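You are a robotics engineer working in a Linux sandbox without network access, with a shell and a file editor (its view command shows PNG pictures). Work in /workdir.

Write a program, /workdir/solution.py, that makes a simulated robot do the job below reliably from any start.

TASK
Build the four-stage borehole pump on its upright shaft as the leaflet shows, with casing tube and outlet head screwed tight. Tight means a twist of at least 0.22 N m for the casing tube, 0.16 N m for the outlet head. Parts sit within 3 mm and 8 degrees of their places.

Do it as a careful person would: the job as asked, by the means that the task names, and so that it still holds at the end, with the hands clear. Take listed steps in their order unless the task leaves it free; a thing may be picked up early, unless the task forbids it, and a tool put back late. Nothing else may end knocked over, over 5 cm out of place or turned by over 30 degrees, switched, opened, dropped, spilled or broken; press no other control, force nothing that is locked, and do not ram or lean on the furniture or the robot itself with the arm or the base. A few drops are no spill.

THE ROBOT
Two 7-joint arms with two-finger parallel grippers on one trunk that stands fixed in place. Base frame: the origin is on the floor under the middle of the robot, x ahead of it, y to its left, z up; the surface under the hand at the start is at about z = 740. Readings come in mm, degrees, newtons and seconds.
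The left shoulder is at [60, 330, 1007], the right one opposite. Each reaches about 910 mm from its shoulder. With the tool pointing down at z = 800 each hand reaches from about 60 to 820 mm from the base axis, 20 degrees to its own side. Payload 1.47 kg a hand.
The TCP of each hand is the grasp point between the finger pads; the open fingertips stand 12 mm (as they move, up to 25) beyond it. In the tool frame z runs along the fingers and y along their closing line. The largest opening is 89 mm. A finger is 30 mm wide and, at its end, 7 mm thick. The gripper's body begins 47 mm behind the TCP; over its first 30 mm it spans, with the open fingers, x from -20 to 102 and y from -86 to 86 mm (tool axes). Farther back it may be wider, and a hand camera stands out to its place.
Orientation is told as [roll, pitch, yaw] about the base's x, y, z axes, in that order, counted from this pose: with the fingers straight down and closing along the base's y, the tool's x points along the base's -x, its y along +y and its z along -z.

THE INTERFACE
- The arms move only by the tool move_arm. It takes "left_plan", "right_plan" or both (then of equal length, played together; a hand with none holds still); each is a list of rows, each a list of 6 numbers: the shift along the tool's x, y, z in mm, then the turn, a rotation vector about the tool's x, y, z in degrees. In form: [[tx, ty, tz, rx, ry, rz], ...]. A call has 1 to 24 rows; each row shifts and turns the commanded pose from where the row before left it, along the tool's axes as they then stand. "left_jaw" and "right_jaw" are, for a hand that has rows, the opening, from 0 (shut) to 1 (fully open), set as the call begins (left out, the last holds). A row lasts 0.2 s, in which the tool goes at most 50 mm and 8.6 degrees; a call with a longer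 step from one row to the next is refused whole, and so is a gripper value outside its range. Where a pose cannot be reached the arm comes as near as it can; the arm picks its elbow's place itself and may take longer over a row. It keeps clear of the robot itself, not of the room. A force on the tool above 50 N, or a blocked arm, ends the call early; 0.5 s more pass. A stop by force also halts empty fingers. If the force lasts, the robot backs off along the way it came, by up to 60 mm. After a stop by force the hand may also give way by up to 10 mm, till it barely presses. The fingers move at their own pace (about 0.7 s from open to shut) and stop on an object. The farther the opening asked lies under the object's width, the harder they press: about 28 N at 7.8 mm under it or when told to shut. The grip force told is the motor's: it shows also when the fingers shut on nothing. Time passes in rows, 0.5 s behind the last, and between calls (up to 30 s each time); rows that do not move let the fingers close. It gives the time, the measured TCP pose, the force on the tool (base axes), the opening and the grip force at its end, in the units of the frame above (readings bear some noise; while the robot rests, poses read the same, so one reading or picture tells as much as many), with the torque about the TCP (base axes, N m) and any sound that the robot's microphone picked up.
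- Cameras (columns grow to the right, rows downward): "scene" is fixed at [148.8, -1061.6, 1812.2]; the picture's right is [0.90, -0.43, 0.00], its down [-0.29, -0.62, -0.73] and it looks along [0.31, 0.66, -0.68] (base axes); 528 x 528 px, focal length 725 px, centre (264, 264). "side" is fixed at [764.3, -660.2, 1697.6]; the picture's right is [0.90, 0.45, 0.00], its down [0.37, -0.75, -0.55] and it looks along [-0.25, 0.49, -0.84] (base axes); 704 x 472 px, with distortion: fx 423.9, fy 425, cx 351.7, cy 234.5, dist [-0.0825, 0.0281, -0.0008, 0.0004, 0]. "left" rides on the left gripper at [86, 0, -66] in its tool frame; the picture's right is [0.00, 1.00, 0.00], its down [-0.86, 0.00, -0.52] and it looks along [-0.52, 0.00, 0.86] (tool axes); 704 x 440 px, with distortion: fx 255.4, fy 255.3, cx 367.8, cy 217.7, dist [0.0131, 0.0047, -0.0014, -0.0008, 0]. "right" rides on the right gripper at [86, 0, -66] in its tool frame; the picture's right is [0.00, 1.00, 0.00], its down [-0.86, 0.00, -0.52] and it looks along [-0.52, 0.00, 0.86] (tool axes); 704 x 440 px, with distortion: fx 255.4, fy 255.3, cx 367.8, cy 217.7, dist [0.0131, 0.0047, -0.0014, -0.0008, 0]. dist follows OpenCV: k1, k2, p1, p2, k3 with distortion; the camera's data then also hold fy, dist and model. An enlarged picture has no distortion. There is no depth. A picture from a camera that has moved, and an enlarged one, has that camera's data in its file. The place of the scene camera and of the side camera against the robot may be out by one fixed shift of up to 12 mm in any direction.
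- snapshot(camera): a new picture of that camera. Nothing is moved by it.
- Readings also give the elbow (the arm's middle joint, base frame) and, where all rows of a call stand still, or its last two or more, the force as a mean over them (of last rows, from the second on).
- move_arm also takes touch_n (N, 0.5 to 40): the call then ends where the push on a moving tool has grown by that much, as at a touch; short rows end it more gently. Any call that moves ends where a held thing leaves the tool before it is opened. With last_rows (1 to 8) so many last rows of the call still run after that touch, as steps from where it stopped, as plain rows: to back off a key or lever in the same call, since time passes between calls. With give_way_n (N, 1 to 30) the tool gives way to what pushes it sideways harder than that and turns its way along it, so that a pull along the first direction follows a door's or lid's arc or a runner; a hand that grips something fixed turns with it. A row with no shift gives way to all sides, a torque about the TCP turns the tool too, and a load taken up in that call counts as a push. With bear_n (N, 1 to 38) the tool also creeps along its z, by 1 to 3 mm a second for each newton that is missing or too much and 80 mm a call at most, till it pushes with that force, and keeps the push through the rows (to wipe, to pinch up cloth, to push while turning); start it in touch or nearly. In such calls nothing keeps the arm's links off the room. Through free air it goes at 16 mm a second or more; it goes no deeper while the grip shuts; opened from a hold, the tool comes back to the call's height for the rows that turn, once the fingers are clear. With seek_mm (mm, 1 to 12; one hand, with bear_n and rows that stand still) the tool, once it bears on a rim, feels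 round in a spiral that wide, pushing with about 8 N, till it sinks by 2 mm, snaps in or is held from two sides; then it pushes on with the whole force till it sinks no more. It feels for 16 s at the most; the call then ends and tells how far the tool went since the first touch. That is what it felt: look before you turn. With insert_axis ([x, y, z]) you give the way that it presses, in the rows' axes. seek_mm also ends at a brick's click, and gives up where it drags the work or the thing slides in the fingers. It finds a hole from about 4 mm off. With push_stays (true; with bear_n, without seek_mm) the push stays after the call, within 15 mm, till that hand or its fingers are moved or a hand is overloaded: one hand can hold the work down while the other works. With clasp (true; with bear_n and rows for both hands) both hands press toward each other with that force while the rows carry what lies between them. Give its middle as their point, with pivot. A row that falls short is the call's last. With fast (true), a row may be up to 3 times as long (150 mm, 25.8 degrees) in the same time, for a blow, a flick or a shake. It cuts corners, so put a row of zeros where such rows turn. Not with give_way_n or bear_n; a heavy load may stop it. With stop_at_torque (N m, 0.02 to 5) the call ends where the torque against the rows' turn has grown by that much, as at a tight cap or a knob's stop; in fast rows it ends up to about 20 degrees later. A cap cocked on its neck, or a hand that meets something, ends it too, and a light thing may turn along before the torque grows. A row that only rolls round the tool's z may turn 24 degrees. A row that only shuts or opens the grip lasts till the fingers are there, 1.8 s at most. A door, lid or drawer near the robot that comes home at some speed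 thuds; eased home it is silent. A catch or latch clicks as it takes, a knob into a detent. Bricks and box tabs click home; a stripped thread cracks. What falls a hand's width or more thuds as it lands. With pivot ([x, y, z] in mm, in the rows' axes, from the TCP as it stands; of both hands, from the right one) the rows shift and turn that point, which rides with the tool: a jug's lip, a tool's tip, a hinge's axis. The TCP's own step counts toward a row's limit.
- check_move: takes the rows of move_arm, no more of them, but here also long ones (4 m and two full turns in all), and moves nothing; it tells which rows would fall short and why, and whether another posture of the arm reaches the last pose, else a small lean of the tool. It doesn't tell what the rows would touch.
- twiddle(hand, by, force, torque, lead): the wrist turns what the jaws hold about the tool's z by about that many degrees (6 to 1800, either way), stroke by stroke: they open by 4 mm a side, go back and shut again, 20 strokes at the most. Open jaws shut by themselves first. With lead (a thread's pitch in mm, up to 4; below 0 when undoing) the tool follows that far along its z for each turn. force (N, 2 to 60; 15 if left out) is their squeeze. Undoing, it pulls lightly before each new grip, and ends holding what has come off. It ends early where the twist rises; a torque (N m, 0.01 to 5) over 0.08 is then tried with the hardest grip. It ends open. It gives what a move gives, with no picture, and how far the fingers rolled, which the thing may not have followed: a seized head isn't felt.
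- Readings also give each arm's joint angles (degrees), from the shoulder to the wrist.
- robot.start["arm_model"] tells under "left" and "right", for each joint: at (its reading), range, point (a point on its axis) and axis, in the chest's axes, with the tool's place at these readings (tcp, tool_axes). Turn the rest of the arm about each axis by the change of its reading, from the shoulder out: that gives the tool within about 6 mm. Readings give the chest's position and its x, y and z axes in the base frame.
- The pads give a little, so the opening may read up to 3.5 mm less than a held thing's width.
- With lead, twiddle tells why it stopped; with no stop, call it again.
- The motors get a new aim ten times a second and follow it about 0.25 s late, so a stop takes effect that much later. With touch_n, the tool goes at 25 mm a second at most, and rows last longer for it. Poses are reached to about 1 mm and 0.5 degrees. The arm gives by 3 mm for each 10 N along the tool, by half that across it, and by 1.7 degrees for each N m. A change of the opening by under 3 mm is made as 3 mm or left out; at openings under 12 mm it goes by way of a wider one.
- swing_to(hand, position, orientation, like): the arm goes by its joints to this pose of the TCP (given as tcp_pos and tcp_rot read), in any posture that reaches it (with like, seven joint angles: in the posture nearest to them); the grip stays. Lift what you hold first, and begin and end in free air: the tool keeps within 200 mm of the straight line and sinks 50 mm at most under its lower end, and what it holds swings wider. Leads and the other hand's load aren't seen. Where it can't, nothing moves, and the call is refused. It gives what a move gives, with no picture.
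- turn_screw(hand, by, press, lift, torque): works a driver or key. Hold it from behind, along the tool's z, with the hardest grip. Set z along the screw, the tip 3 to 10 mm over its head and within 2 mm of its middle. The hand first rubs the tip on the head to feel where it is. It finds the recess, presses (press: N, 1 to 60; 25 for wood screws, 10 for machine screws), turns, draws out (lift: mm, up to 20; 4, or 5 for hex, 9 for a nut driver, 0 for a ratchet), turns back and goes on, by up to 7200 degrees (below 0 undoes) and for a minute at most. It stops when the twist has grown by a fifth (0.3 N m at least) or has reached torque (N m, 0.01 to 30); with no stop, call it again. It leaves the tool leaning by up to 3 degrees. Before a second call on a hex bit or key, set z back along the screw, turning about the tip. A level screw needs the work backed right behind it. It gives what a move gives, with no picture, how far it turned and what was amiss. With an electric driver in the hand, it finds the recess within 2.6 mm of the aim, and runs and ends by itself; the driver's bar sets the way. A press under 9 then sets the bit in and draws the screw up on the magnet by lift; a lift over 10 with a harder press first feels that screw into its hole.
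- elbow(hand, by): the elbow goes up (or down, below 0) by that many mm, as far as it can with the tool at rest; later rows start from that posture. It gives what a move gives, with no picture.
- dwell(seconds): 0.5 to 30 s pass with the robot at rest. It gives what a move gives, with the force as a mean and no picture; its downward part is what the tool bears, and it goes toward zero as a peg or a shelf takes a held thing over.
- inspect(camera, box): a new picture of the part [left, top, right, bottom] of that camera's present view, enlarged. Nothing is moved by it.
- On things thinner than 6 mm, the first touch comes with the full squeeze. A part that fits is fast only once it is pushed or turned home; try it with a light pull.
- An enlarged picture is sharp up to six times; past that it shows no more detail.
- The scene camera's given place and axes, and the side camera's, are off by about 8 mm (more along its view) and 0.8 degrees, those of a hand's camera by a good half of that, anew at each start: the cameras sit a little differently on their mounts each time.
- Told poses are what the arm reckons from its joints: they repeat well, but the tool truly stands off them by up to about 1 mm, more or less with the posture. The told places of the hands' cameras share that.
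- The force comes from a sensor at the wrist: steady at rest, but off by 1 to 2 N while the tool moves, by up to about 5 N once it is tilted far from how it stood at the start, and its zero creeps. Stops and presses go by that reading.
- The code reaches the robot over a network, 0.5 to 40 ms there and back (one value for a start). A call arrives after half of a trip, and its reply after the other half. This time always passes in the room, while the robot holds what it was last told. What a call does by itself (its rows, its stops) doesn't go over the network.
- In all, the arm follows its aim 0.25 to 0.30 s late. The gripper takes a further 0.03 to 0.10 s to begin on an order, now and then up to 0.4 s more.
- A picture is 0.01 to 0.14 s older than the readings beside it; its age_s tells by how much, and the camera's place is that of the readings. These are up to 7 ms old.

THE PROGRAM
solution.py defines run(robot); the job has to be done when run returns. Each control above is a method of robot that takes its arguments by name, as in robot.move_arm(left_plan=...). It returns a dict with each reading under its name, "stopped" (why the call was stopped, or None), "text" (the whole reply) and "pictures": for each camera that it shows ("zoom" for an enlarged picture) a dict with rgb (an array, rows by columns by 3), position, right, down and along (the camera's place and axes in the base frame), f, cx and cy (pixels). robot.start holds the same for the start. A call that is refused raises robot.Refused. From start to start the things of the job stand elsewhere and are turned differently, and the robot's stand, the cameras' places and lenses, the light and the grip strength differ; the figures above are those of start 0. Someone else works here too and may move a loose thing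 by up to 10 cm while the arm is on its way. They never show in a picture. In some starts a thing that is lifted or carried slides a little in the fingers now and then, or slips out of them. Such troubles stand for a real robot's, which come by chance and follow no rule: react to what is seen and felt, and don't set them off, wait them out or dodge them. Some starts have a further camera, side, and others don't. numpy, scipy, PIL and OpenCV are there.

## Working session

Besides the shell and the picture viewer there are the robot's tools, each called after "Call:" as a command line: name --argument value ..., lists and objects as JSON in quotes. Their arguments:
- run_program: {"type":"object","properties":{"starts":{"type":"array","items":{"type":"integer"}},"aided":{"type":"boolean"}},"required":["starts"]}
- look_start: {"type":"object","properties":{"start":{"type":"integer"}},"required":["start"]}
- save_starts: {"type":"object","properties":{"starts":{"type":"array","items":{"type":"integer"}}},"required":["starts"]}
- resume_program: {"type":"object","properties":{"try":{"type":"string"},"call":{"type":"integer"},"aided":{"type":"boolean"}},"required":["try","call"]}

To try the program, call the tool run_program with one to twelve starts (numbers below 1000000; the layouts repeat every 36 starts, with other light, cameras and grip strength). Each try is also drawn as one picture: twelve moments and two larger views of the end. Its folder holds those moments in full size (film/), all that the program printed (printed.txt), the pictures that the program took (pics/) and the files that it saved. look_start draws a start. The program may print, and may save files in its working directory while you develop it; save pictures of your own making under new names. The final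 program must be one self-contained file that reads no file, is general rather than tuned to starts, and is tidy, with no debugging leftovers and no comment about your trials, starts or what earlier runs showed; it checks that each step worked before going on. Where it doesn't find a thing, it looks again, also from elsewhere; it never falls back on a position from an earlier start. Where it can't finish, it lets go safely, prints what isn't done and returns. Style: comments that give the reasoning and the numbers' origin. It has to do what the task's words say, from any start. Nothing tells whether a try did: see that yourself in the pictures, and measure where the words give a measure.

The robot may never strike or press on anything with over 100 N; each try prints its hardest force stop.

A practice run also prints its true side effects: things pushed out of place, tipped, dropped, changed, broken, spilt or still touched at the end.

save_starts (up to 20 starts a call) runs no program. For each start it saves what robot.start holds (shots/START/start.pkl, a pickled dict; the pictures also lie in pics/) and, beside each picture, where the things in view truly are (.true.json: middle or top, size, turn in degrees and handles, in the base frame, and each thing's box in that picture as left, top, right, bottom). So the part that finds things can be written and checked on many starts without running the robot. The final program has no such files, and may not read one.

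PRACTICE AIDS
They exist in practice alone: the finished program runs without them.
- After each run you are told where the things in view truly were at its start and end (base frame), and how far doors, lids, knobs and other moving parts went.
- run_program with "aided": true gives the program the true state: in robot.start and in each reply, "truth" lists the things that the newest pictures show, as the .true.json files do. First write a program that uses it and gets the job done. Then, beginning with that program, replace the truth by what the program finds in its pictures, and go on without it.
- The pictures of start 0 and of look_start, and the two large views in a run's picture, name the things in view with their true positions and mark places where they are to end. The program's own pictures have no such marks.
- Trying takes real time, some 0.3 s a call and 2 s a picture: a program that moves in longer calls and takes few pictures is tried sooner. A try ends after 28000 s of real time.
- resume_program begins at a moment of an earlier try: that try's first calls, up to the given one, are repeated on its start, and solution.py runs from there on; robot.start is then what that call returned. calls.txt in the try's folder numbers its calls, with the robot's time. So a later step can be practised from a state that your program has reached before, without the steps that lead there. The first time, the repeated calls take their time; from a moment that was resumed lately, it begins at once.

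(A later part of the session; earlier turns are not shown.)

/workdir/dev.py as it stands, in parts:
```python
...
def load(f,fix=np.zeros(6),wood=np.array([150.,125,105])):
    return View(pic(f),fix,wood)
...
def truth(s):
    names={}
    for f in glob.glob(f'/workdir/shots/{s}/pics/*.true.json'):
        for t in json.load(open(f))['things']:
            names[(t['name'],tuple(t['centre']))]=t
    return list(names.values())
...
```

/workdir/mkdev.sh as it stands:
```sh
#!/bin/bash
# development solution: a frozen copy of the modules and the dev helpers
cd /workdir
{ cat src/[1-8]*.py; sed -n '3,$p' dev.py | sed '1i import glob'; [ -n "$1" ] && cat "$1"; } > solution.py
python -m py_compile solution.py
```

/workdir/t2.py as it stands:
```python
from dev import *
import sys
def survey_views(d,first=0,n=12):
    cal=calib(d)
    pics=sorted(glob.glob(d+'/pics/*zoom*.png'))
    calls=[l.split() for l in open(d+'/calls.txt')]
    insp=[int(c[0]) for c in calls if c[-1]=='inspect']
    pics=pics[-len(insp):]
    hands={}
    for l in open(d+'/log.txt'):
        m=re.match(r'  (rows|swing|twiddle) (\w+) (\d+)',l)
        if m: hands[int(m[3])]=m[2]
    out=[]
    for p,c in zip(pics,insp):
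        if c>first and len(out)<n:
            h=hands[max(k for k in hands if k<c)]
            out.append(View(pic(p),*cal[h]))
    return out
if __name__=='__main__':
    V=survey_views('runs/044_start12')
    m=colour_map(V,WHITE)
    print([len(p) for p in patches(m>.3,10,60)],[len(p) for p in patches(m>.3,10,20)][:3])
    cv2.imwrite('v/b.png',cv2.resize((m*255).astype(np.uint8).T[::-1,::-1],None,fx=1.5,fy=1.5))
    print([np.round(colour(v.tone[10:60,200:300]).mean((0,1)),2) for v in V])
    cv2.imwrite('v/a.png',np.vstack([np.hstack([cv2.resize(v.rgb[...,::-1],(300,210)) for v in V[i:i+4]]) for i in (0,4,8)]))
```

Call:
run_program --starts '[26,27,28,29,30,31,32,33,34,35]'

```text
start 26: the program ran to its end; ended at 1240 s after 582 calls; force stops 0; side effects: none; picture: runs/065_start26/film.png
truly, at the start (base frame, mm): strainer ring middle [782.0, 370.0, 753.0], turned 150.0 degrees; thrust spacer middle [486.0, 203.0, 746.0], turned 124.0 degrees; stage cup middle [496.0, 136.0, 748.0], turned -88.0 degrees; stage impeller middle [525.0, -186.0, 750.0], turned -54.0 degrees; stage diffuser middle [758.0, -89.0, 746.0], turned -146.0 degrees; stage cup middle [679.0, 271.0, 748.0], turned -88.0 degrees; stage impeller middle [333.0, -98.0, 750.0], turned 152.0 degrees; stage diffuser middle [466.0, -13.0, 746.0], turned -86.0 degrees; stage cup middle [711.0, 188.0, 748.0], turned 34.0 degrees; stage impeller middle [432.0, -255.0, 750.0], turned 139.0 degrees; stage diffuser middle [687.0, 10.0, 746.0], turned 37.0 degrees; stage cup middle [762.0, 97.0, 748.0], turned -176.0 degrees; stage impeller middle [698.0, -435.0, 750.0], turned 124.0 degrees; stage diffuser middle [808.0, -255.0, 746.0], turned 115.0 degrees; bearing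 sleeve middle [525.0, -84.0, 745.0], turned 114.0 degrees; bearing spider middle [592.0, 113.0, 749.0], turned -79.0 degrees
truly, at the end (base frame, mm): strainer ring middle [565.0, -11.0, 775.0], turned 99.0 degrees; thrust spacer middle [565.0, -10.0, 794.0], turned 107.0 degrees; stage cup middle [565.0, -10.0, 849.0], turned -97.0 degrees; stage impeller middle [565.0, -10.0, 833.0], turned -30.0 degrees; stage diffuser middle [565.0, -10.0, 838.0], turned -126.0 degrees; stage cup middle [565.0, -10.0, 871.0], turned -110.0 degrees; stage impeller middle [565.0, -10.0, 877.0], turned 150.0 degrees; stage diffuser middle [565.0, -10.0, 882.0], turned -79.0 degrees; stage cup middle [565.0, -10.0, 827.0], turned 14.0 degrees; stage impeller middle [565.0, -10.0, 811.0], turned -150.0 degrees; stage diffuser middle [564.0, -10.0, 860.0], turned 24.0 degrees; stage cup middle [565.0, -10.0, 805.0], turned 165.0 degrees; stage impeller middle [565.0, -10.0, 855.0], turned 150.0 degrees; stage diffuser middle [565.0, -10.0, 816.0], turned 155.0 degrees; bearing sleeve middle [565.0, -10.0, 893.0], turned 113.0 degrees; bearing spider middle [565.0, -10.0, 894.0], turned -79.0 degrees
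fit the thrust spacer: it does not sit right in the fingers
The head finds no thread, so the tube is upside down
The pump is built; casing tube and outlet head are tight.

start 27: the program ran to its end; ended at 776 s after 418 calls; force stops 0; side effects: none; picture: runs/065_start27/film.png
truly, at the start (base frame, mm): strainer ring middle [495.0, 23.0, 753.0], turned 150.0 degrees; thrust spacer middle [817.0, 55.0, 746.0], turned 61.0 degrees; stage cup middle [699.0, 299.0, 748.0], turned -24.0 degrees; stage impeller middle [562.0, -445.0, 750.0], turned 82.0 degrees; stage diffuser middle [478.0, -154.0, 746.0], turned -79.0 degrees; stage cup middle [663.0, 123.0, 748.0], turned 121.0 degrees; stage impeller middle [573.0, -257.0, 750.0], turned 47.0 degrees; stage diffuser middle [579.0, -148.0, 746.0], turned 44.0 degrees; stage cup middle [526.0, 130.0, 748.0], turned -19.0 degrees; stage impeller middle [853.0, -357.0, 750.0], turned 109.0 degrees; stage diffuser middle [697.0, -174.0, 746.0], turned 32.0 degrees; stage cup middle [768.0, 206.0, 748.0], turned 56.0 degrees; stage impeller middle [762.0, -253.0, 750.0], turned -4.0 degrees; stage diffuser middle [709.0, -33.0, 746.0], turned -131.0 degrees; bearing sleeve middle [655.0, -235.0, 745.0], turned -7.0 degrees; bearing spider middle [751.0, 71.0, 749.0], turned 19.0 degrees
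truly, at the end (base frame, mm): strainer ring middle [615.0, -59.0, 775.0], turned 141.0 degrees; thrust spacer middle [615.0, -60.0, 794.0], turned 61.0 degrees; stage cup middle [615.0, -60.0, 871.0], turned -74.0 degrees; stage impeller middle [615.0, -60.0, 877.0], turned 91.0 degrees; stage diffuser middle [615.0, -60.0, 838.0], turned -58.0 degrees; stage cup middle [615.0, -60.0, 805.0], turned 102.0 degrees; stage impeller middle [615.0, -60.0, 855.0], turned 30.0 degrees; stage diffuser middle [616.0, -60.0, 860.0], turned 45.0 degrees; stage cup middle [615.0, -60.0, 849.0], turned -39.0 degrees; stage impeller middle [615.0, -60.0, 811.0], turned 149.0 degrees; stage diffuser middle [616.0, -60.0, 816.0], turned 32.0 degrees; stage cup middle [615.0, -60.0, 827.0], turned 36.0 degrees; stage impeller middle [615.0, -60.0, 833.0], turned 30.0 degrees; stage diffuser middle [615.0, -59.0, 881.0], turned -132.0 degrees; bearing sleeve middle [615.0, -60.0, 893.0], turned 23.0 degrees; bearing spider middle [615.0, -59.0, 894.0], turned 9.0 degrees
The pump is built; casing tube and outlet head are tight.

start 28: the program ran to its end; ended at 895 s after 480 calls; force stops 0; side effects: none; picture: runs/065_start28/film.png
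truly, at the start (base frame, mm): strainer ring middle [311.0, 144.0, 753.0], turned 73.0 degrees; thrust spacer middle [784.0, -22.0, 746.0], turned 83.0 degrees; stage cup middle [682.0, 147.0, 748.0], turned 83.0 degrees; stage impeller middle [358.0, -51.0, 750.0], turned 19.0 degrees; stage diffuser middle [620.0, -399.0, 746.0], turned 27.0 degrees; stage cup middle [580.0, -158.0, 748.0], turned 64.0 degrees; stage impeller middle [674.0, 47.0, 750.0], turned -127.0 degrees; stage diffuser middle [473.0, -151.0, 746.0], turned 106.0 degrees; stage cup middle [509.0, 198.0, 748.0], turned 179.0 degrees; stage impeller middle [731.0, -354.0, 750.0], turned 17.0 degrees; stage diffuser middle [713.0, -251.0, 746.0], turned 73.0 degrees; stage cup middle [556.0, 57.0, 748.0], turned -126.0 degrees; stage impeller middle [399.0, -248.0, 750.0], turned 0.0 degrees; stage diffuser middle [482.0, -433.0, 746.0], turned -36.0 degrees; bearing sleeve middle [431.0, -6.0, 745.0], turned -95.0 degrees; bearing spider middle [772.0, 114.0, 749.0], turned -44.0 degrees
truly, at the end (base frame, mm): strainer ring middle [565.0, -61.0, 775.0], turned 44.0 degrees; thrust spacer middle [565.0, -60.0, 794.0], turned 53.0 degrees; stage cup middle [565.0, -60.0, 805.0], turned 63.0 degrees; stage impeller middle [565.0, -60.0, 877.0], turned 29.0 degrees; stage diffuser middle [565.0, -60.0, 860.0], turned 63.0 degrees; stage cup middle [565.0, -60.0, 871.0], turned 63.0 degrees; stage impeller middle [565.0, -60.0, 811.0], turned -150.0 degrees; stage diffuser middle [566.0, -60.0, 816.0], turned 116.0 degrees; stage cup middle [566.0, -60.0, 827.0], turned 159.0 degrees; stage impeller middle [565.0, -60.0, 833.0], turned 29.0 degrees; stage diffuser middle [566.0, -60.0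, 838.0], turned 73.0 degrees; stage cup middle [565.0, -60.0, 849.0], turned -126.0 degrees; stage impeller middle [565.0, -60.0, 855.0], turned 30.0 degrees; stage diffuser middle [565.0, -60.0, 882.0], turned 43.0 degrees; bearing sleeve middle [565.0, -60.0, 893.0], turned -104.0 degrees; bearing spider middle [565.0, -60.0, 894.0], turned -76.0 degrees
fit the casing tube: it slipped out of the fingers
The pump is built; casing tube and outlet head are tight.

start 29: the program ran to its end; ended at 1203 s after 537 calls; force stops 0; side effects: none; picture: runs/065_start29/film.png
truly, at the start (base frame, mm): strainer ring middle [617.0, 251.0, 753.0], turned 104.0 degrees; thrust spacer middle [492.0, -191.0, 746.0], turned 30.0 degrees; stage cup middle [586.0, 123.0, 748.0], turned -29.0 degrees; stage impeller middle [701.0, -410.0, 750.0], turned -91.0 degrees; stage diffuser middle [560.0, -267.0, 746.0], turned -127.0 degrees; stage cup middle [771.0, 6.0, 748.0], turned -23.0 degrees; stage impeller middle [491.0, -68.0, 750.0], turned 170.0 degrees; stage diffuser middle [828.0, -94.0, 746.0], turned 25.0 degrees; stage cup middle [351.0, 182.0, 748.0], turned -72.0 degrees; stage impeller middle [476.0, -337.0, 750.0], turned 86.0 degrees; stage diffuser middle [600.0, -121.0, 746.0], turned -52.0 degrees; stage cup middle [720.0, 266.0, 748.0], turned -141.0 degrees; stage impeller middle [738.0, -195.0, 750.0], turned 9.0 degrees; stage diffuser middle [699.0, -100.0, 746.0], turned -60.0 degrees; bearing sleeve middle [519.0, 203.0, 745.0], turned -58.0 degrees; bearing spider middle [700.0, 156.0, 749.0], turned 112.0 degrees
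truly, at the end (base frame, mm): strainer ring middle [615.0, -9.0, 775.0], turned 104.0 degrees; thrust spacer middle [616.0, -10.0, 794.0], turned 40.0 degrees; stage cup middle [615.0, -10.0, 827.0], turned -38.0 degrees; stage impeller middle [615.0, -10.0, 855.0], turned -30.0 degrees; stage diffuser middle [615.0, -10.0, 816.0], turned -96.0 degrees; stage cup middle [616.0, -10.0, 805.0], turned -43.0 degrees; stage impeller middle [615.0, -10.0, 877.0], turned 150.0 degrees; stage diffuser middle [615.0, -10.0, 838.0], turned 54.0 degrees; stage cup middle [615.0, -10.0, 871.0], turned -123.0 degrees; stage impeller middle [615.0, -10.0, 811.0], turned 91.0 degrees; stage diffuser middle [615.0, -10.0, 860.0], turned -51.0 degrees; stage cup middle [615.0, -10.0, 849.0], turned -161.0 degrees; stage impeller middle [615.0, -10.0, 833.0], turned 31.0 degrees; stage diffuser middle [615.0, -10.0, 882.0], turned -59.0 degrees; bearing sleeve middle [615.0, -10.0, 893.0], turned -67.0 degrees; bearing spider middle [615.0, -10.0, 894.0], turned 102.0 degrees
The head finds no thread, so the tube is upside down
The pump is built; casing tube and outlet head are tight.

start 30: the program ran to its end; ended at 866 s after 455 calls; force stops 0; side effects: none; picture: runs/065_start30/film.png
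truly, at the start (base frame, mm): strainer ring middle [366.0, 66.0, 753.0], turned 137.0 degrees; thrust spacer middle [575.0, 231.0, 746.0], turned 32.0 degrees; stage cup middle [680.0, 139.0, 748.0], turned -68.0 degrees; stage impeller middle [511.0, 239.0, 750.0], turned -65.0 degrees; stage diffuser middle [739.0, -256.0, 746.0], turned 58.0 degrees; stage cup middle [687.0, -16.0, 748.0], turned 51.0 degrees; stage impeller middle [482.0, 12.0, 750.0], turned 59.0 degrees; stage diffuser middle [386.0, -87.0, 746.0], turned 101.0 degrees; stage cup middle [670.0, 447.0, 748.0], turned -24.0 degrees; stage impeller middle [746.0, -119.0, 750.0], turned 74.0 degrees; stage diffuser middle [549.0, -186.0, 746.0], turned -176.0 degrees; stage cup middle [671.0, 254.0, 748.0], turned -28.0 degrees; stage impeller middle [671.0, -395.0, 750.0], turned -69.0 degrees; stage diffuser middle [566.0, -331.0, 746.0], turned 12.0 degrees; bearing sleeve middle [590.0, 145.0, 745.0], turned 148.0 degrees; bearing spider middle [771.0, 134.0, 749.0], turned -83.0 degrees
truly, at the end (base frame, mm): strainer ring middle [566.0, 40.0, 775.0], turned 126.0 degrees; thrust spacer middle [565.0, 40.0, 794.0], turned 11.0 degrees; stage cup middle [565.0, 40.0, 805.0], turned -77.0 degrees; stage impeller middle [565.0, 40.0, 811.0], turned -90.0 degrees; stage diffuser middle [566.0, 40.0, 816.0], turned 88.0 degrees; stage cup middle [565.0, 40.0, 827.0], turned 52.0 degrees; stage impeller middle [565.0, 40.0, 877.0], turned 30.0 degrees; stage diffuser middle [566.0, 40.0, 860.0], turned 120.0 degrees; stage cup middle [566.0, 40.0, 849.0], turned -65.0 degrees; stage impeller middle [565.0, 40.0, 833.0], turned 90.0 degrees; stage diffuser middle [566.0, 40.0, 838.0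], turned -156.0 degrees; stage cup middle [565.0, 40.0, 871.0], turned -49.0 degrees; stage impeller middle [565.0, 40.0, 855.0], turned -31.0 degrees; stage diffuser middle [565.0, 40.0, 882.0], turned 22.0 degrees; bearing sleeve middle [565.0, 40.0, 893.0], turned 143.0 degrees; bearing spider middle [565.0, 40.0, 894.0], turned -94.0 degrees
fit the stage diffuser: it is not where it was
The pump is built; casing tube and outlet head are tight.

start 31: the program ran to its end; ended at 775 s after 417 calls; force stops 0; side effects: none; picture: runs/065_start31/film.png
truly, at the start (base frame, mm): strainer ring middle [588.0, 426.0, 753.0], turned -167.0 degrees; thrust spacer middle [734.0, -90.0, 746.0], turned -91.0 degrees; stage cup middle [748.0, 193.0, 748.0], turned 35.0 degrees; stage impeller middle [835.0, -230.0, 750.0], turned 145.0 degrees; stage diffuser middle [592.0, -247.0, 746.0], turned -103.0 degrees; stage cup middle [483.0, 131.0, 748.0], turned 156.0 degrees; stage impeller middle [439.0, -78.0, 750.0], turned 21.0 degrees; stage diffuser middle [403.0, -201.0, 746.0], turned -93.0 degrees; stage cup middle [654.0, 246.0, 748.0], turned 79.0 degrees; stage impeller middle [490.0, -217.0, 750.0], turned 179.0 degrees; stage diffuser middle [761.0, -143.0, 746.0], turned -84.0 degrees; stage cup middle [678.0, 453.0, 748.0], turned -60.0 degrees; stage impeller middle [654.0, -147.0, 750.0], turned -76.0 degrees; stage diffuser middle [691.0, -256.0, 746.0], turned -80.0 degrees; bearing sleeve middle [502.0, -108.0, 745.0], turned 166.0 degrees; bearing spider middle [686.0, -22.0, 749.0], turned -62.0 degrees
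truly, at the end (base frame, mm): strainer ring middle [565.0, 39.0, 775.0], turned 163.0 degrees; thrust spacer middle [565.0, 40.0, 794.0], turned -70.0 degrees; stage cup middle [565.0, 40.0, 805.0], turned 35.0 degrees; stage impeller middle [565.0, 40.0, 811.0], turned -150.0 degrees; stage diffuser middle [565.0, 40.0, 816.0], turned -72.0 degrees; stage cup middle [565.0, 40.0, 871.0], turned 157.0 degrees; stage impeller middle [565.0, 40.0, 877.0], turned 30.0 degrees; stage diffuser middle [565.0, 40.0, 881.0], turned -54.0 degrees; stage cup middle [565.0, 41.0, 827.0], turned 50.0 degrees; stage impeller middle [565.0, 40.0, 833.0], turned -150.0 degrees; stage diffuser middle [565.0, 40.0, 838.0], turned -64.0 degrees; stage cup middle [565.0, 40.0, 849.0], turned -100.0 degrees; stage impeller middle [565.0, 40.0, 855.0], turned -30.0 degrees; stage diffuser middle [565.0, 40.0, 860.0], turned -49.0 degrees; bearing sleeve middle [565.0, 40.0, 893.0], turned 163.0 degrees; bearing spider middle [565.0, 40.0, 894.0], turned -51.0 degrees
The pump is built; casing tube and outlet head are tight.

start 32: the program ran to its end; ended at 1569 s after 715 calls; force stops 0; side effects: none; picture: runs/065_start32/film.png
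truly, at the start (base frame, mm): strainer ring middle [703.0, 126.0, 753.0], turned -77.0 degrees; thrust spacer middle [532.0, -202.0, 746.0], turned -49.0 degrees; stage cup middle [438.0, 108.0, 748.0], turned -171.0 degrees; stage impeller middle [432.0, -115.0, 750.0], turned -123.0 degrees; stage diffuser middle [373.0, -291.0, 746.0], turned 28.0 degrees; stage cup middle [603.0, 235.0, 748.0], turned -102.0 degrees; stage impeller middle [571.0, -126.0, 750.0], turned -84.0 degrees; stage diffuser middle [685.0, -358.0, 746.0], turned 26.0 degrees; stage cup middle [547.0, 95.0, 748.0], turned 90.0 degrees; stage impeller middle [596.0, -227.0, 750.0], turned 142.0 degrees; stage diffuser middle [705.0, -79.0, 746.0], turned -43.0 degrees; stage cup middle [746.0, 220.0, 748.0], turned 102.0 degrees; stage impeller middle [570.0, -333.0, 750.0], turned 151.0 degrees; stage diffuser middle [711.0, 31.0, 746.0], turned 136.0 degrees; bearing sleeve middle [435.0, 298.0, 745.0], turned 28.0 degrees; bearing spider middle [716.0, 367.0, 749.0], turned 52.0 degrees
truly, at the end (base frame, mm): strainer ring middle [565.0, -9.0, 775.0], turned -96.0 degrees; thrust spacer middle [565.0, -10.0, 794.0], turned -31.0 degrees; stage cup middle [565.0, -10.0, 871.0], turned 171.0 degrees; stage impeller middle [565.0, -10.0, 855.0], turned -89.0 degrees; stage diffuser middle [565.0, -10.0, 881.0], turned -123.0 degrees; stage cup middle [565.0, -10.0, 805.0], turned -132.0 degrees; stage impeller middle [565.0, -10.0, 833.0], turned -30.0 degrees; stage diffuser middle [564.0, -10.0, 860.0], turned 57.0 degrees; stage cup middle [564.0, -10.0, 849.0], turned 121.0 degrees; stage impeller middle [565.0, -10.0, 811.0], turned 150.0 degrees; stage diffuser middle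 [565.0, -10.0, 816.0], turned -53.0 degrees; stage cup middle [564.0, -10.0, 827.0], turned 73.0 degrees; stage impeller middle [565.0, -10.0, 877.0], turned -150.0 degrees; stage diffuser middle [565.0, -10.0, 838.0], turned 146.0 degrees; bearing sleeve middle [565.0, -10.0, 893.0], turned 2.0 degrees; bearing spider middle [565.0, -10.0, 894.0], turned 26.0 degrees
fit the stage impeller: it does not sit right in the fingers
fit the stage impeller: it slipped out of the fingers
fit the stage diffuser: it slipped out of the fingers
fit the valve seat: it slipped out of the fingers
The head finds no thread, so the tube is upside down
The pump is built; casing tube and outlet head are tight.

start 33: the program ran to its end; ended at 792 s after 424 calls; force stops 0; side effects: none; picture: runs/065_start33/film.png
truly, at the start (base frame, mm): strainer ring middle [758.0, 216.0, 753.0], turned -105.0 degrees; thrust spacer middle [619.0, 14.0, 746.0], turned -67.0 degrees; stage cup middle [703.0, 125.0, 748.0], turned -48.0 degrees; stage impeller middle [573.0, -115.0, 750.0], turned -55.0 degrees; stage diffuser middle [691.0, -322.0, 746.0], turned 146.0 degrees; stage cup middle [759.0, 321.0, 748.0], turned 164.0 degrees; stage impeller middle [658.0, -50.0, 750.0], turned 101.0 degrees; stage diffuser middle [834.0, -176.0, 746.0], turned -43.0 degrees; stage cup middle [518.0, 178.0, 748.0], turned 54.0 degrees; stage impeller middle [457.0, -245.0, 750.0], turned 34.0 degrees; stage diffuser middle [445.0, -2.0, 746.0], turned 31.0 degrees; stage cup middle [416.0, 133.0, 748.0], turned 4.0 degrees; stage impeller middle [655.0, 215.0, 750.0], turned -67.0 degrees; stage diffuser middle [763.0, 27.0, 746.0], turned -40.0 degrees; bearing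 sleeve middle [409.0, 320.0, 745.0], turned 19.0 degrees; bearing spider middle [551.0, 270.0, 749.0], turned 7.0 degrees
truly, at the end (base frame, mm): strainer ring middle [565.0, 90.0, 775.0], turned -135.0 degrees; thrust spacer middle [565.0, 90.0, 794.0], turned -57.0 degrees; stage cup middle [566.0, 90.0, 805.0], turned -26.0 degrees; stage impeller middle [565.0, 90.0, 877.0], turned -30.0 degrees; stage diffuser middle [564.0, 90.0, 881.0], turned -134.0 degrees; stage cup middle [566.0, 90.0, 827.0], turned 133.0 degrees; stage impeller middle [565.0, 90.0, 833.0], turned 150.0 degrees; stage diffuser middle [566.0, 90.0, 838.0], turned -3.0 degrees; stage cup middle [566.0, 90.0, 849.0], turned 64.0 degrees; stage impeller middle [565.0, 90.0, 855.0], turned 30.0 degrees; stage diffuser middle [565.0, 90.0, 860.0], turned 41.0 degrees; stage cup middle [565.0, 90.0, 871.0], turned 5.0 degrees; stage impeller middle [565.0, 90.0, 811.0], turned -91.0 degrees; stage diffuser middle [565.0, 90.0, 816.0], turned -20.0 degrees; bearing sleeve middle [565.0, 90.0, 893.0], turned 0.0 degrees; bearing spider middle [564.0, 90.0, 894.0], turned -2.0 degrees
The pump is built; casing tube and outlet head are tight.

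start 34: the program ran to its end; ended at 1518 s after 998 calls; force stops 0; side effects: none; picture: runs/065_start34/film.png
truly, at the start (base frame, mm): strainer ring middle [667.0, 279.0, 753.0], turned -9.0 degrees; thrust spacer middle [781.0, 123.0, 746.0], turned 36.0 degrees; stage cup middle [419.0, 117.0, 748.0], turned -162.0 degrees; stage impeller middle [666.0, 78.0, 750.0], turned -108.0 degrees; stage diffuser middle [712.0, -140.0, 746.0], turned 84.0 degrees; stage cup middle [521.0, 295.0, 748.0], turned 106.0 degrees; stage impeller middle [398.0, -242.0, 750.0], turned -74.0 degrees; stage diffuser middle [754.0, -267.0, 746.0], turned -18.0 degrees; stage cup middle [525.0, 75.0, 748.0], turned 125.0 degrees; stage impeller middle [461.0, -308.0, 750.0], turned -80.0 degrees; stage diffuser middle [567.0, -293.0, 746.0], turned 82.0 degrees; stage cup middle [787.0, 40.0, 748.0], turned 75.0 degrees; stage impeller middle [733.0, -384.0, 750.0], turned 148.0 degrees; stage diffuser middle [430.0, -114.0, 746.0], turned 105.0 degrees; bearing sleeve middle [679.0, -212.0, 745.0], turned -171.0 degrees; bearing spider middle [827.0, 288.0, 749.0], turned 171.0 degrees
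truly, at the end (base frame, mm): strainer ring middle [616.0, -60.0, 775.0], turned -39.0 degrees; thrust spacer middle [615.0, -60.0, 794.0], turned 25.0 degrees; stage cup middle [616.0, -61.0, 871.0], turned 168.0 degrees; stage impeller middle [615.0, -60.0, 811.0], turned -149.0 degrees; stage diffuser middle [616.0, -61.0, 860.0], turned 94.0 degrees; stage cup middle [615.0, -60.0, 805.0], turned 96.0 degrees; stage impeller middle [615.0, -60.0, 877.0], turned -30.0 degrees; stage diffuser middle [616.0, -60.0, 838.0], turned 2.0 degrees; stage cup middle [616.0, -60.0, 849.0], turned 115.0 degrees; stage impeller middle [615.0, -60.0, 833.0], turned -30.0 degrees; stage diffuser middle [616.0, -60.0, 816.0], turned 112.0 degrees; stage cup middle [616.0, -60.0, 827.0], turned 45.0 degrees; stage impeller middle [615.0, -60.0, 855.0], turned -150.0 degrees; stage diffuser middle [616.0, -61.0, 881.0], turned 114.0 degrees; bearing sleeve middle [616.0, -61.0, 893.0], turned -150.0 degrees; bearing spider middle [616.0, -61.0, 894.0], turned 130.0 degrees
fit the stage impeller: it is not where it was
fit the casing tube: it cannot be reached
fit the casing tube: it cannot be reached
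fit the casing tube: it cannot be reached
fit the casing tube: it cannot be reached
fit the casing tube: it cannot be reached
fit the casing tube: it cannot be reached
fit the casing tube: it cannot be reached
fit the casing tube: it cannot be reached
fit the casing tube: it cannot be reached
fit the casing tube: it cannot be reached
Not done: fit the casing tube, tighten the casing tube, fit the outlet head, tighten the outlet head

start 35: the program ran to its end; ended at 909 s after 489 calls; force stops 0; side effects: none; picture: runs/065_start35/film.png
truly, at the start (base frame, mm): strainer ring middle [645.0, 242.0, 753.0], turned -177.0 degrees; thrust spacer middle [517.0, -49.0, 746.0], turned 117.0 degrees; stage cup middle [462.0, 160.0, 748.0], turned -164.0 degrees; stage impeller middle [441.0, -14.0, 750.0], turned 75.0 degrees; stage diffuser middle [471.0, -151.0, 746.0], turned -136.0 degrees; stage cup middle [454.0, 81.0, 748.0], turned -94.0 degrees; stage impeller middle [778.0, -60.0, 750.0], turned 164.0 degrees; stage diffuser middle [714.0, -364.0, 746.0], turned -132.0 degrees; stage cup middle [426.0, 287.0, 748.0], turned 128.0 degrees; stage impeller middle [706.0, -18.0, 750.0], turned 121.0 degrees; stage diffuser middle [511.0, -411.0, 746.0], turned -172.0 degrees; stage cup middle [682.0, 133.0, 748.0], turned -3.0 degrees; stage impeller middle [695.0, -166.0, 750.0], turned -125.0 degrees; stage diffuser middle [783.0, 23.0, 746.0], turned 2.0 degrees; bearing sleeve middle [819.0, 168.0, 745.0], turned -143.0 degrees; bearing spider middle [588.0, 119.0, 749.0], turned 127.0 degrees
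truly, at the end (base frame, mm): strainer ring middle [615.0, -10.0, 775.0], turned -167.0 degrees; thrust spacer middle [615.0, -10.0, 794.0], turned 116.0 degrees; stage cup middle [615.0, -10.0, 849.0], turned 166.0 degrees; stage impeller middle [615.0, -10.0, 855.0], turned 91.0 degrees; stage diffuser middle [615.0, -10.0, 860.0], turned -105.0 degrees; stage cup middle [615.0, -10.0, 871.0], turned -113.0 degrees; stage impeller middle [615.0, -10.0, 877.0], turned 150.0 degrees; stage diffuser middle [615.0, -10.0, 838.0], turned -102.0 degrees; stage cup middle [616.0, -10.0, 827.0], turned 98.0 degrees; stage impeller middle [615.0, -10.0, 833.0], turned 150.0 degrees; stage diffuser middle [615.0, -10.0, 881.0], turned -161.0 degrees; stage cup middle [615.0, -10.0, 805.0], turned -14.0 degrees; stage impeller middle [615.0, -10.0, 811.0], turned -91.0 degrees; stage diffuser middle [616.0, -10.0, 816.0], turned -18.0 degrees; bearing sleeve middle [615.0, -10.0, 893.0], turned -159.0 degrees; bearing spider middle [615.0, -10.0, 894.0], turned 129.0 degrees
fit the stage impeller: it is not where it was
The pump is built; casing tube and outlet head are tight.
```

View /workdir/runs/065_start34/film.png

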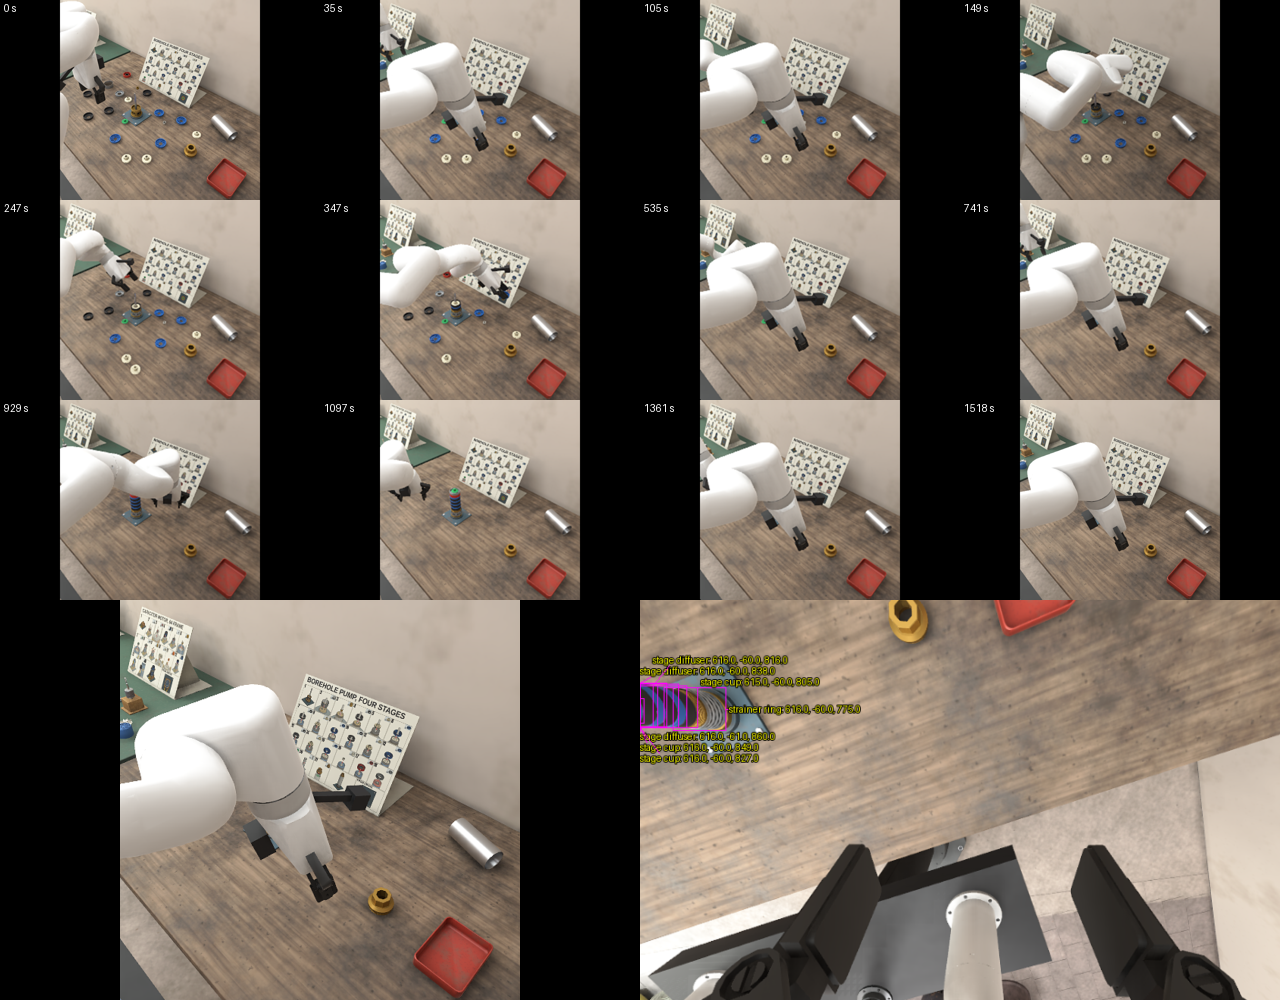

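```bash
cd /workdir; cat t6.py; ls runs/065_start34 runs/065_start34/film
```

```text
from t2 import *
from multiprocessing import Pool
cv2.setNumThreads(1)
def go(a):
    d,first=a
    V=survey_views(d,first)
    B=Bench([Hand(Fake(0),"right"),Hand(Fake(0),"left")]);t0=time.time()
    global LOG
    import io,dev;dev.LOG=io.StringIO()
    B.draw_map(V)
    o=f'== {d} {first} {time.time()-t0:.0f}s missing {[k.name for k in B.missing()]} min score {min(t.score for t in B.things):.2f}\n'
    for t in B.things:
        if not t.upright() and (first or t.score<.45) or t.foot[2]>741: o+=f'   {t.kind.name} {t.foot.round()} {"lies %.0f"%bearing(t.axis) if t.lies() else "inv" if t.axis[2]<0 else "up"} {t.score:.2f}\n' 
    for t in B.things:
        if t.lies() and len(t.kind.profile)>2:
            S=[v for v in V if v.shows(t.middle())]
            o+=f'      {t.kind.name} other way {fit_lying(S,t.kind,t.foot,bearing(t.axis)+180,5).score:.2f} vs {fit_lying(S,t.kind,t.foot,bearing(t.axis),5).score:.2f}\n'
    for l in dev.LOG.getvalue().split('\n'):
        if 'ignored' in l or ('lying' in l and first and 'tube' not in l): o+=l[:200]+'\n'
    return o
J=[]
for d in sorted(glob.glob('runs/04[36]*')):
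    L=open(d+'/log.txt').read()
    m=re.search(r'TOUR (\d+)',L)
    if m: J.append((d,int(m[1])))
    elif 'CHECKPOINT end' in L: J.append((d,int(re.search(r'CHECKPOINT end (\d+)',L)[1])-27))
if len(sys.argv)>1: J=[(d,0) for d in sorted(glob.glob('runs/031*')+glob.glob('runs/04[134]*')+glob.glob('runs/030*'))]
with Pool(2) as p:
    for o in p.imap(go,J): print(o,end='')
runs/065_start34:
calls.txt
film
film.png
pics
printed.txt
solution.py

runs/065_start34/film:
00_0s.png
01_35s.png
02_105s.png
03_149s.png
04_247s.png
05_347s.png
06_535s.png
07_741s.png
08_929s.png
09_1097s.png
10_1361s.png
11_1518s.png
```

Call:
save_starts --starts '[20,21,22,23,24,25,26,27,28,29,30,31,32,33,34,35]'

```text
shots/20: start.pkl, pics/000_scene.true.json, pics/000_right.true.json, pics/000_left.true.json, pics/000_side.true.json
shots/21: start.pkl, pics/000_scene.true.json, pics/000_right.true.json, pics/000_left.true.json, pics/000_side.true.json
shots/22: start.pkl, pics/000_scene.true.json, pics/000_right.true.json, pics/000_left.true.json, pics/000_side.true.json
shots/23: start.pkl, pics/000_scene.true.json, pics/000_right.true.json, pics/000_left.true.json, pics/000_side.true.json
shots/24: start.pkl, pics/000_scene.true.json, pics/000_right.true.json, pics/000_left.true.json, pics/000_side.true.json
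shots/25: start.pkl, pics/000_scene.true.json, pics/000_right.true.json, pics/000_left.true.json, pics/000_side.true.json
shots/26: start.pkl, pics/000_scene.true.json, pics/000_right.true.json, pics/000_left.true.json, pics/000_side.true.json
shots/27: start.pkl, pics/000_scene.true.json, pics/000_right.true.json, pics/000_left.true.json, pics/000_side.true.json
shots/28: start.pkl, pics/000_scene.true.json, pics/000_right.true.json, pics/000_left.true.json, pics/000_side.true.json
shots/29: start.pkl, pics/000_scene.true.json, pics/000_right.true.json, pics/000_left.true.json, pics/000_side.true.json
shots/30: start.pkl, pics/000_scene.true.json, pics/000_right.true.json, pics/000_left.true.json, pics/000_side.true.json
shots/31: start.pkl, pics/000_scene.true.json, pics/000_right.true.json, pics/000_left.true.json, pics/000_side.true.json
shots/32: start.pkl, pics/000_scene.true.json, pics/000_right.true.json, pics/000_left.true.json, pics/000_side.true.json
shots/33: start.pkl, pics/000_scene.true.json, pics/000_right.true.json, pics/000_left.true.json, pics/000_side.true.json
shots/34: start.pkl, pics/000_scene.true.json, pics/000_right.true.json, pics/000_left.true.json, pics/000_side.true.json
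shots/35: start.pkl, pics/000_scene.true.json, pics/000_right.true.json, pics/000_left.true.json, pics/000_side.true.json
```

```bash
cd /workdir; python - <<'E'
from dev import *
print([t['name'] for t in truth(34)])
print(json.load(open('shots/34/pics/000_scene.true.json')).keys())
E
./mkdev.sh; awk '$2>560 && $2<760' runs/065_start34/calls.txt | awk '{printf "%s:%s:%s ",$1,$2,substr($4,1,4)}'
```

```text
['strainer ring', 'thrust spacer', 'stage cup', 'stage impeller', 'stage diffuser', 'stage cup', 'stage impeller', 'stage diffuser', 'stage cup', 'stage impeller', 'stage diffuser', 'stage cup', 'stage impeller', 'stage diffuser', 'bearing sleeve', 'bearing spider']
dict_keys(['time_s', 'things'])
362:560.8:move 363:562.5:move 364:564.8:move 365:564.8:insp 366:565.1:insp 367:566.1:move 368:567.7:move 369:568.7:move 370:569.6:move 371:570.3:move 372:570.4:insp 373:573.4:swin 374:576.9:swin 375:577.0:insp 376:577.0:insp 377:579.1:move 378:582.7:move 379:582.7:insp 380:583.7:move 381:585.3:move 382:586.5:move 383:586.5:insp 384:586.7:insp 385:587.6:move 386:589.6:move 387:590.5:move 388:592.1:move 389:593.3:move 390:593.4:insp 391:599.4:swin 392:602.5:swin 393:604.0:move 394:608.3:move 395:611.7:move 396:612.5:move 397:614.4:move 398:615.8:move 399:618.4:swin 400:618.4:insp 401:620.3:swin 402:620.4:insp 403:623.4:swin 404:623.5:insp 405:626.4:swin 406:626.4:insp 407:628.9:swin 408:629.0:insp 409:631.5:swin 410:631.5:insp 411:633.3:swin 412:635.4:swin 413:635.4:insp 414:637.5:swin 415:637.5:insp 416:640.6:swin 417:640.7:insp 418:643.7:swin 419:643.7:insp 420:646.2:swin 421:646.3:insp 422:648.8:swin 423:648.8:insp 424:656.7:swin 425:658.1:swin 426:658.1:insp 427:660.1:swin 428:660.1:insp 429:661.9:swin 430:661.9:insp 431:663.8:swin 432:663.8:insp 433:666.2:swin 434:666.2:insp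 435:668.6:swin 436:668.6:insp 437:670.6:swin 438:672.7:swin 439:672.7:insp 440:675.3:swin 441:675.3:insp 442:677.1:swin 443:677.1:insp 444:679.0:swin 445:679.0:insp 446:681.4:swin 447:681.5:insp 448:683.0:swin 449:683.1:insp 450:697.8:swin 451:700.4:swin 452:702.5:move 453:706.2:move 454:709.6:move 455:710.4:move 456:712.2:move 457:714.3:move 458:717.1:swin 459:717.1:insp 460:719.8:swin 461:719.8:insp 462:723.7:swin 463:723.7:insp 464:726.6:swin 465:726.6:insp 466:729.1:swin 467:729.2:insp 468:731.7:swin 469:731.7:insp 470:733.6:swin 471:735.6:swin 472:735.6:insp 473:737.7:swin 474:737.8:insp 475:740.9:swin 476:740.9:insp 477:743.8:swin 478:743.8:insp 479:746.3:swin 480:746.4:insp 481:748.9:swin 482:748.9:insp 483:756.7:swin 484:758.1:swin 485:758.1:insp 
```

Call:
run_program --starts '[34]'

```text
start 34: the program ran to its end; ended at 2121 s after 1425 calls; force stops 0; side effects: none; picture: runs/067_start34/film.png
truly, at the start (base frame, mm): strainer ring middle [667.0, 279.0, 753.0], turned -9.0 degrees; thrust spacer middle [781.0, 123.0, 746.0], turned 36.0 degrees; stage cup middle [419.0, 117.0, 748.0], turned -162.0 degrees; stage impeller middle [666.0, 78.0, 750.0], turned -108.0 degrees; stage diffuser middle [712.0, -140.0, 746.0], turned 84.0 degrees; stage cup middle [521.0, 295.0, 748.0], turned 106.0 degrees; stage impeller middle [398.0, -242.0, 750.0], turned -74.0 degrees; stage diffuser middle [754.0, -267.0, 746.0], turned -18.0 degrees; stage cup middle [525.0, 75.0, 748.0], turned 125.0 degrees; stage impeller middle [461.0, -308.0, 750.0], turned -80.0 degrees; stage diffuser middle [567.0, -293.0, 746.0], turned 82.0 degrees; stage cup middle [787.0, 40.0, 748.0], turned 75.0 degrees; stage impeller middle [733.0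, -384.0, 750.0], turned 148.0 degrees; stage diffuser middle [430.0, -114.0, 746.0], turned 105.0 degrees; bearing sleeve middle [679.0, -212.0, 745.0], turned -171.0 degrees; bearing spider middle [827.0, 288.0, 749.0], turned 171.0 degrees
truly, at the end (base frame, mm): strainer ring middle [615.0, -60.0, 775.0], turned -39.0 degrees; thrust spacer middle [615.0, -59.0, 794.0], turned 26.0 degrees; stage cup middle [615.0, -60.0, 871.0], turned 178.0 degrees; stage impeller middle [615.0, -60.0, 833.0], turned -150.0 degrees; stage diffuser middle [615.0, -60.0, 860.0], turned 94.0 degrees; stage cup middle [615.0, -60.0, 805.0], turned 97.0 degrees; stage impeller middle [615.0, -60.0, 877.0], turned -32.0 degrees; stage diffuser middle [615.0, -60.0, 838.0], turned 2.0 degrees; stage cup middle [615.0, -60.0, 849.0], turned 115.0 degrees; stage impeller middle [615.0, -60.0, 811.0], turned -30.0 degrees; stage diffuser middle [616.0, -60.0, 816.0], turned 111.0 degrees; stage cup middle [615.0, -60.0, 827.0], turned 44.0 degrees; stage impeller middle [615.0, -60.0, 855.0], turned -150.0 degrees; stage diffuser middle [615.0, -60.0, 882.0], turned 114.0 degrees; bearing sleeve middle [615.0, -60.0, 893.0], turned -151.0 degrees; bearing spider middle [615.0, -60.0, 894.0], turned 130.0 degrees
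fit the casing tube: it is not found
fit the casing tube: it is not in its place
fit the casing tube: it is not found
fit the casing tube: it is not in its place
fit the casing tube: it is not in its place
fit the casing tube: it is not in its place
fit the casing tube: it is not in its place
fit the casing tube: it is not in its place
fit the casing tube: it is not in its place
fit the casing tube: it is not in its place
Not done: fit the casing tube, tighten the casing tube, fit the outlet head, tighten the outlet head
```

```bash
cd /workdir; grep -n "casing tube\|NUDGE\|SETBACK\|^MAP" runs/067_start34/log.txt | cut -c1-220 | head -50; grep -A9 -m1 NUDGE runs/067_start34/log.txt | cut -c1-200
```

```text
21:  traces casing tube 6 [844.67, -3.75, 740.0, 6.67] [245.08, 33.04, 740.0, 6.41] [258.42, 217.36, 740.0, 5.62] [262.27, -205.75, 740.0, 4.82] [346.94, 65.6, 740.0, 2.67] [850.59, -461.32, 740.0, 2.5]
22:  lying casing tube [851.14, -463.29, 71.15, 0.72] [251.25, 11.62, 89.95, 0.31]
23:MAP [615.21, -60.24, 740.0] (array([857.1 , -24.64, 740.  ]), np.float64(2.5)) []
43:    casing tube [851.14, -463.29, 740.0] 0.72 [0.32, 0.95, 0.0]
586:NUDGE casing tube [851.14, -463.29, 740.0] right [1.0, 0.0, 0.0] [0.35, -0.6, -0.72] -27.01
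609:  ignored casing tube [620.73, -59.16, 745.0] 0.9
610:  traces casing tube 6 [844.17, -4.29, 740.0, 6.38] [258.21, 215.37, 740.0, 5.75] [261.41, -206.8, 740.0, 4.65] [268.0, 1.38, 740.0, 4.29] [332.39, 67.38, 740.0, 2.46] [387.11, 451.03, 740.0, 2.21]
611:  lying casing tube [251.33, 16.69, 89.67, 0.29] [234.63, 215.86, 99.67, 0.21]
612:MAP [614.63, -60.52, 740.0] (array([856.13, -25.23, 740.  ]), np.float64(3.0)) ['casing tube']
629:  traces casing tube 4 [845.38, 1.83, 740.0, 6.1] [245.14, -18.17, 740.0, 5.89] [254.38, 234.38, 740.0, 5.16] [887.23, -477.38, 740.0, 3.26]
630:  lying casing tube [893.65, -477.44, 71.15, 0.73] [227.92, -35.51, 89.56, 0.37]
631:MAP [614.63, -60.52, 740.0] (array([856.13, -25.23, 740.  ]), np.float64(3.0)) []
633:    casing tube [893.65, -477.44, 740.0] 0.73 [0.32, 0.95, 0.0]
634:NUDGE casing tube [893.65, -477.44, 740.0] right [0.87, -0.5, 0.0] [0.75, 0.43, -0.5] -7.25
657:  ignored casing tube [621.23, -59.11, 745.0] 0.89
658:  traces casing tube 4 [844.31, -4.38, 740.0, 6.32] [258.28, 213.56, 740.0, 5.74] [262.41, -207.11, 740.0, 4.41] [302.28, 26.0, 740.0, 2.69]
659:  lying casing tube [293.26, 48.1, 90.38, 0.25] [244.32, -193.47, 75.42, 0.2]
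660:MAP [614.63, -60.52, 740.0] (array([856.13, -25.23, 740.  ]), np.float64(3.0)) ['casing tube']
677:  traces casing tube 6 [846.12, 3.96, 740.0, 6.12] [245.51, -78.92, 740.0, 5.43] [254.42, 230.9, 740.0, 5.38] [245.18, 73.23, 740.0, 5.01] [922.65, -492.3, 740.0, 3.2] [352.9, 459.25, 740.0, 2.19]
678:  lying casing tube [925.05, -488.85, 70.82, 0.74] [228.43, 216.64, 94.36, 0.36]
679:MAP [614.63, -60.52, 740.0] (array([856.44, -22.66, 740.  ]), np.float64(2.5)) []
681:    casing tube [925.05, -488.85, 740.0] 0.74 [0.33, 0.94, 0.0]
682:NUDGE casing tube [925.05, -488.85, 740.0] right [0.5, -0.87, 0.0] [0.75, -0.43, -0.5] 28.26
705:  ignored casing tube [621.13, -59.74, 745.0] 0.59
706:  traces casing tube 5 [844.14, -4.61, 740.0, 6.45] [258.13, 213.92, 740.0, 5.86] [243.54, 8.02, 740.0, 5.63] [262.44, -207.61, 740.0, 4.34] [388.72, 471.36, 740.0, 2.11]
707:  lying casing tube [251.44, 11.17, 89.81, 0.3] [231.46, 215.59, 97.69, 0.2]
708:MAP [614.63, -60.52, 740.0] (array([856.02, -23.23, 740.  ]), np.float64(3.0)) ['casing tube']
725:  ignored casing tube [621.13, -59.74, 745.0] 0.59
726:  traces casing tube 4 [845.38, 0.59, 740.0, 6.13] [254.4, 230.51, 740.0, 5.53] [244.37, -73.06, 740.0, 5.47] [244.73, 56.7, 740.0, 4.9]
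727:  lying casing tube [226.96, 51.58, 90.82, 0.36] [228.78, 213.78, 85.64, 0.33]
728:MAP [614.63, -60.52, 740.0] (array([856.02, -23.23, 740.  ]), np.float64(3.0)) ['casing tube']
741:  ignored casing tube [621.13, -59.74, 745.0] 0.59
742:  traces casing tube 4 [845.38, 0.59, 740.0, 6.13] [172.33, 178.73, 740.0, 4.92] [-118.8, -213.89, 740.0, 3.34] [-120.77, 163.33, 740.0, 3.1]
743:  lying casing tube [872.78, -10.71, 96.03, 0.26] [-144.6, 169.07, 50.64, 0.15]
744:MAP [614.63, -60.52, 740.0] (array([856.02, -23.23, 740.  ]), np.float64(3.0)) ['casing tube']
746:NUDGE casing tube [845.38, 0.59, 740.0] left [-0.0, -1.0, 0.0] [0.75, -0.43, -0.5] 62.29
769:  ignored casing tube [621.16, -59.11, 745.0] 0.9
770:  traces casing tube 4 [844.3, -4.7, 740.0, 6.28] [258.19, 216.45, 740.0, 5.58] [262.53, -206.87, 740.0, 4.62] [302.48, 27.17, 740.0, 2.7]
771:  lying casing tube [293.22, 48.65, 90.28, 0.27] [238.2, -192.8, 81.67, 0.21]
772:MAP [614.63, -60.52, 740.0] (array([856.13, -25.23, 740.  ]), np.float64(3.0)) ['casing tube']
789:  ignored casing tube [622.84, -59.74, 740.0] 0.56
790:  traces casing tube 3 [845.62, 1.23, 740.0, 6.11] [254.34, 235.84, 740.0, 5.18] [245.2, 69.28, 740.0, 4.85]
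791:  lying casing tube [226.74, 52.18, 90.56, 0.37] [228.16, 231.95, 94.36, 0.31]
792:MAP [614.63, -60.52, 740.0] (array([856.13, -25.23, 740.  ]), np.float64(3.0)) ['casing tube']
805:  ignored casing tube [622.84, -59.74, 740.0] 0.56
806:  traces casing tube 4 [845.62, 1.23, 740.0, 6.11] [171.92, 175.77, 740.0, 4.93] [-119.91, -210.71, 740.0, 3.29] [-120.77, 161.27, 740.0, 2.93]
807:  lying casing tube [873.02, -10.62, 96.03, 0.29] [-147.14, -206.45, 85.64, 0.2]
808:MAP [614.63, -60.52, 740.0] (array([856.13, -25.23, 740.  ]), np.float64(3.0)) ['casing tube']
810:SETBACK fit the casing tube it is not found
828:  ignored casing tube [620.78, -59.83, 745.0] 0.59
NUDGE casing tube [851.14, -463.29, 740.0] right [1.0, 0.0, 0.0] [0.35, -0.6, -0.72] -27.01
  swing left 355 515.8 0.42 tcp [380.1, 450.1, 1099.9] err [0.1, 0.1, -0.1] j [-20, -39, 0, 133, 0, 70, 0] F [-0.1, -0.5, -0.9] w 88.8  
  swing right 356 518.9 0.4 tcp [763.0, -459.8, 975.7] err [-0.17, -1.65, -0.04] j [18, 36, -27, 83, -31, 44, 78] F [-0.3, -0.4, -0.3] w 88.3  
  rows right 357 521.0 4 {'right_jaw': 0.0} tcp [763.6, -458.3, 846.2] err [0.43, -0.15, 0.46] j [18, 47, -29, 87, -34, 31, 88] F [-0.2, -0.3, -0.1] w 0.0  
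  rows right 358 524.6 2 {'touch_n': 6.0} tcp [763.5, -458.3, 770.9] err [0.33, -0.15, 0.16] j [18, 56, -30, 85, -34, 26, 94] F [-0.4, -0.2, -0.3] w 0.0  
  rows right 359 528.0 2 {'touch_n': 12.0} tcp [834.6, -458.3, 771.0] err [0.43, -0.15, 0.26] j [10, 70, -24, 55, -27, 39, 84] F [-0.3, -0.3, -0.3] w 0.0  
  rows right 360 528.7 1 {} tcp [824.3, -458.7, 771.8] err [0.13, -0.55, 1.06] j [11, 68, -25, 61, -28, 36, 86] F [-0.2, -0.2, -0.4] w 0.0  
  rows right 361 530.6 6 {} tcp [823.9, -458.3, 974.9] err [-0.27, -0.15, -0.1] j [11, 51, -23, 57, -24, 52, 71] F [-0.5, 0.0, -0.3] w 0.0  
  rows right 362 532.0 1 {'right_jaw': 1.0} tcp [824.0, -458.2, 975.1] err [-0.17, -0.05, 0.1] j [11, 51, -23, 57, -24, 53, 71] F [-0.5, -0.2, -0.1] w 88.8  
  swing right 363 534.6 0.16 tcp [366.5, -383.3, 1050.0] err [-0.08, 0.08, -0.07] j [-10, -42, 2, 141, -2, 71, 22] F [-0.6, 0.4, -0.4] w 88.8  
```

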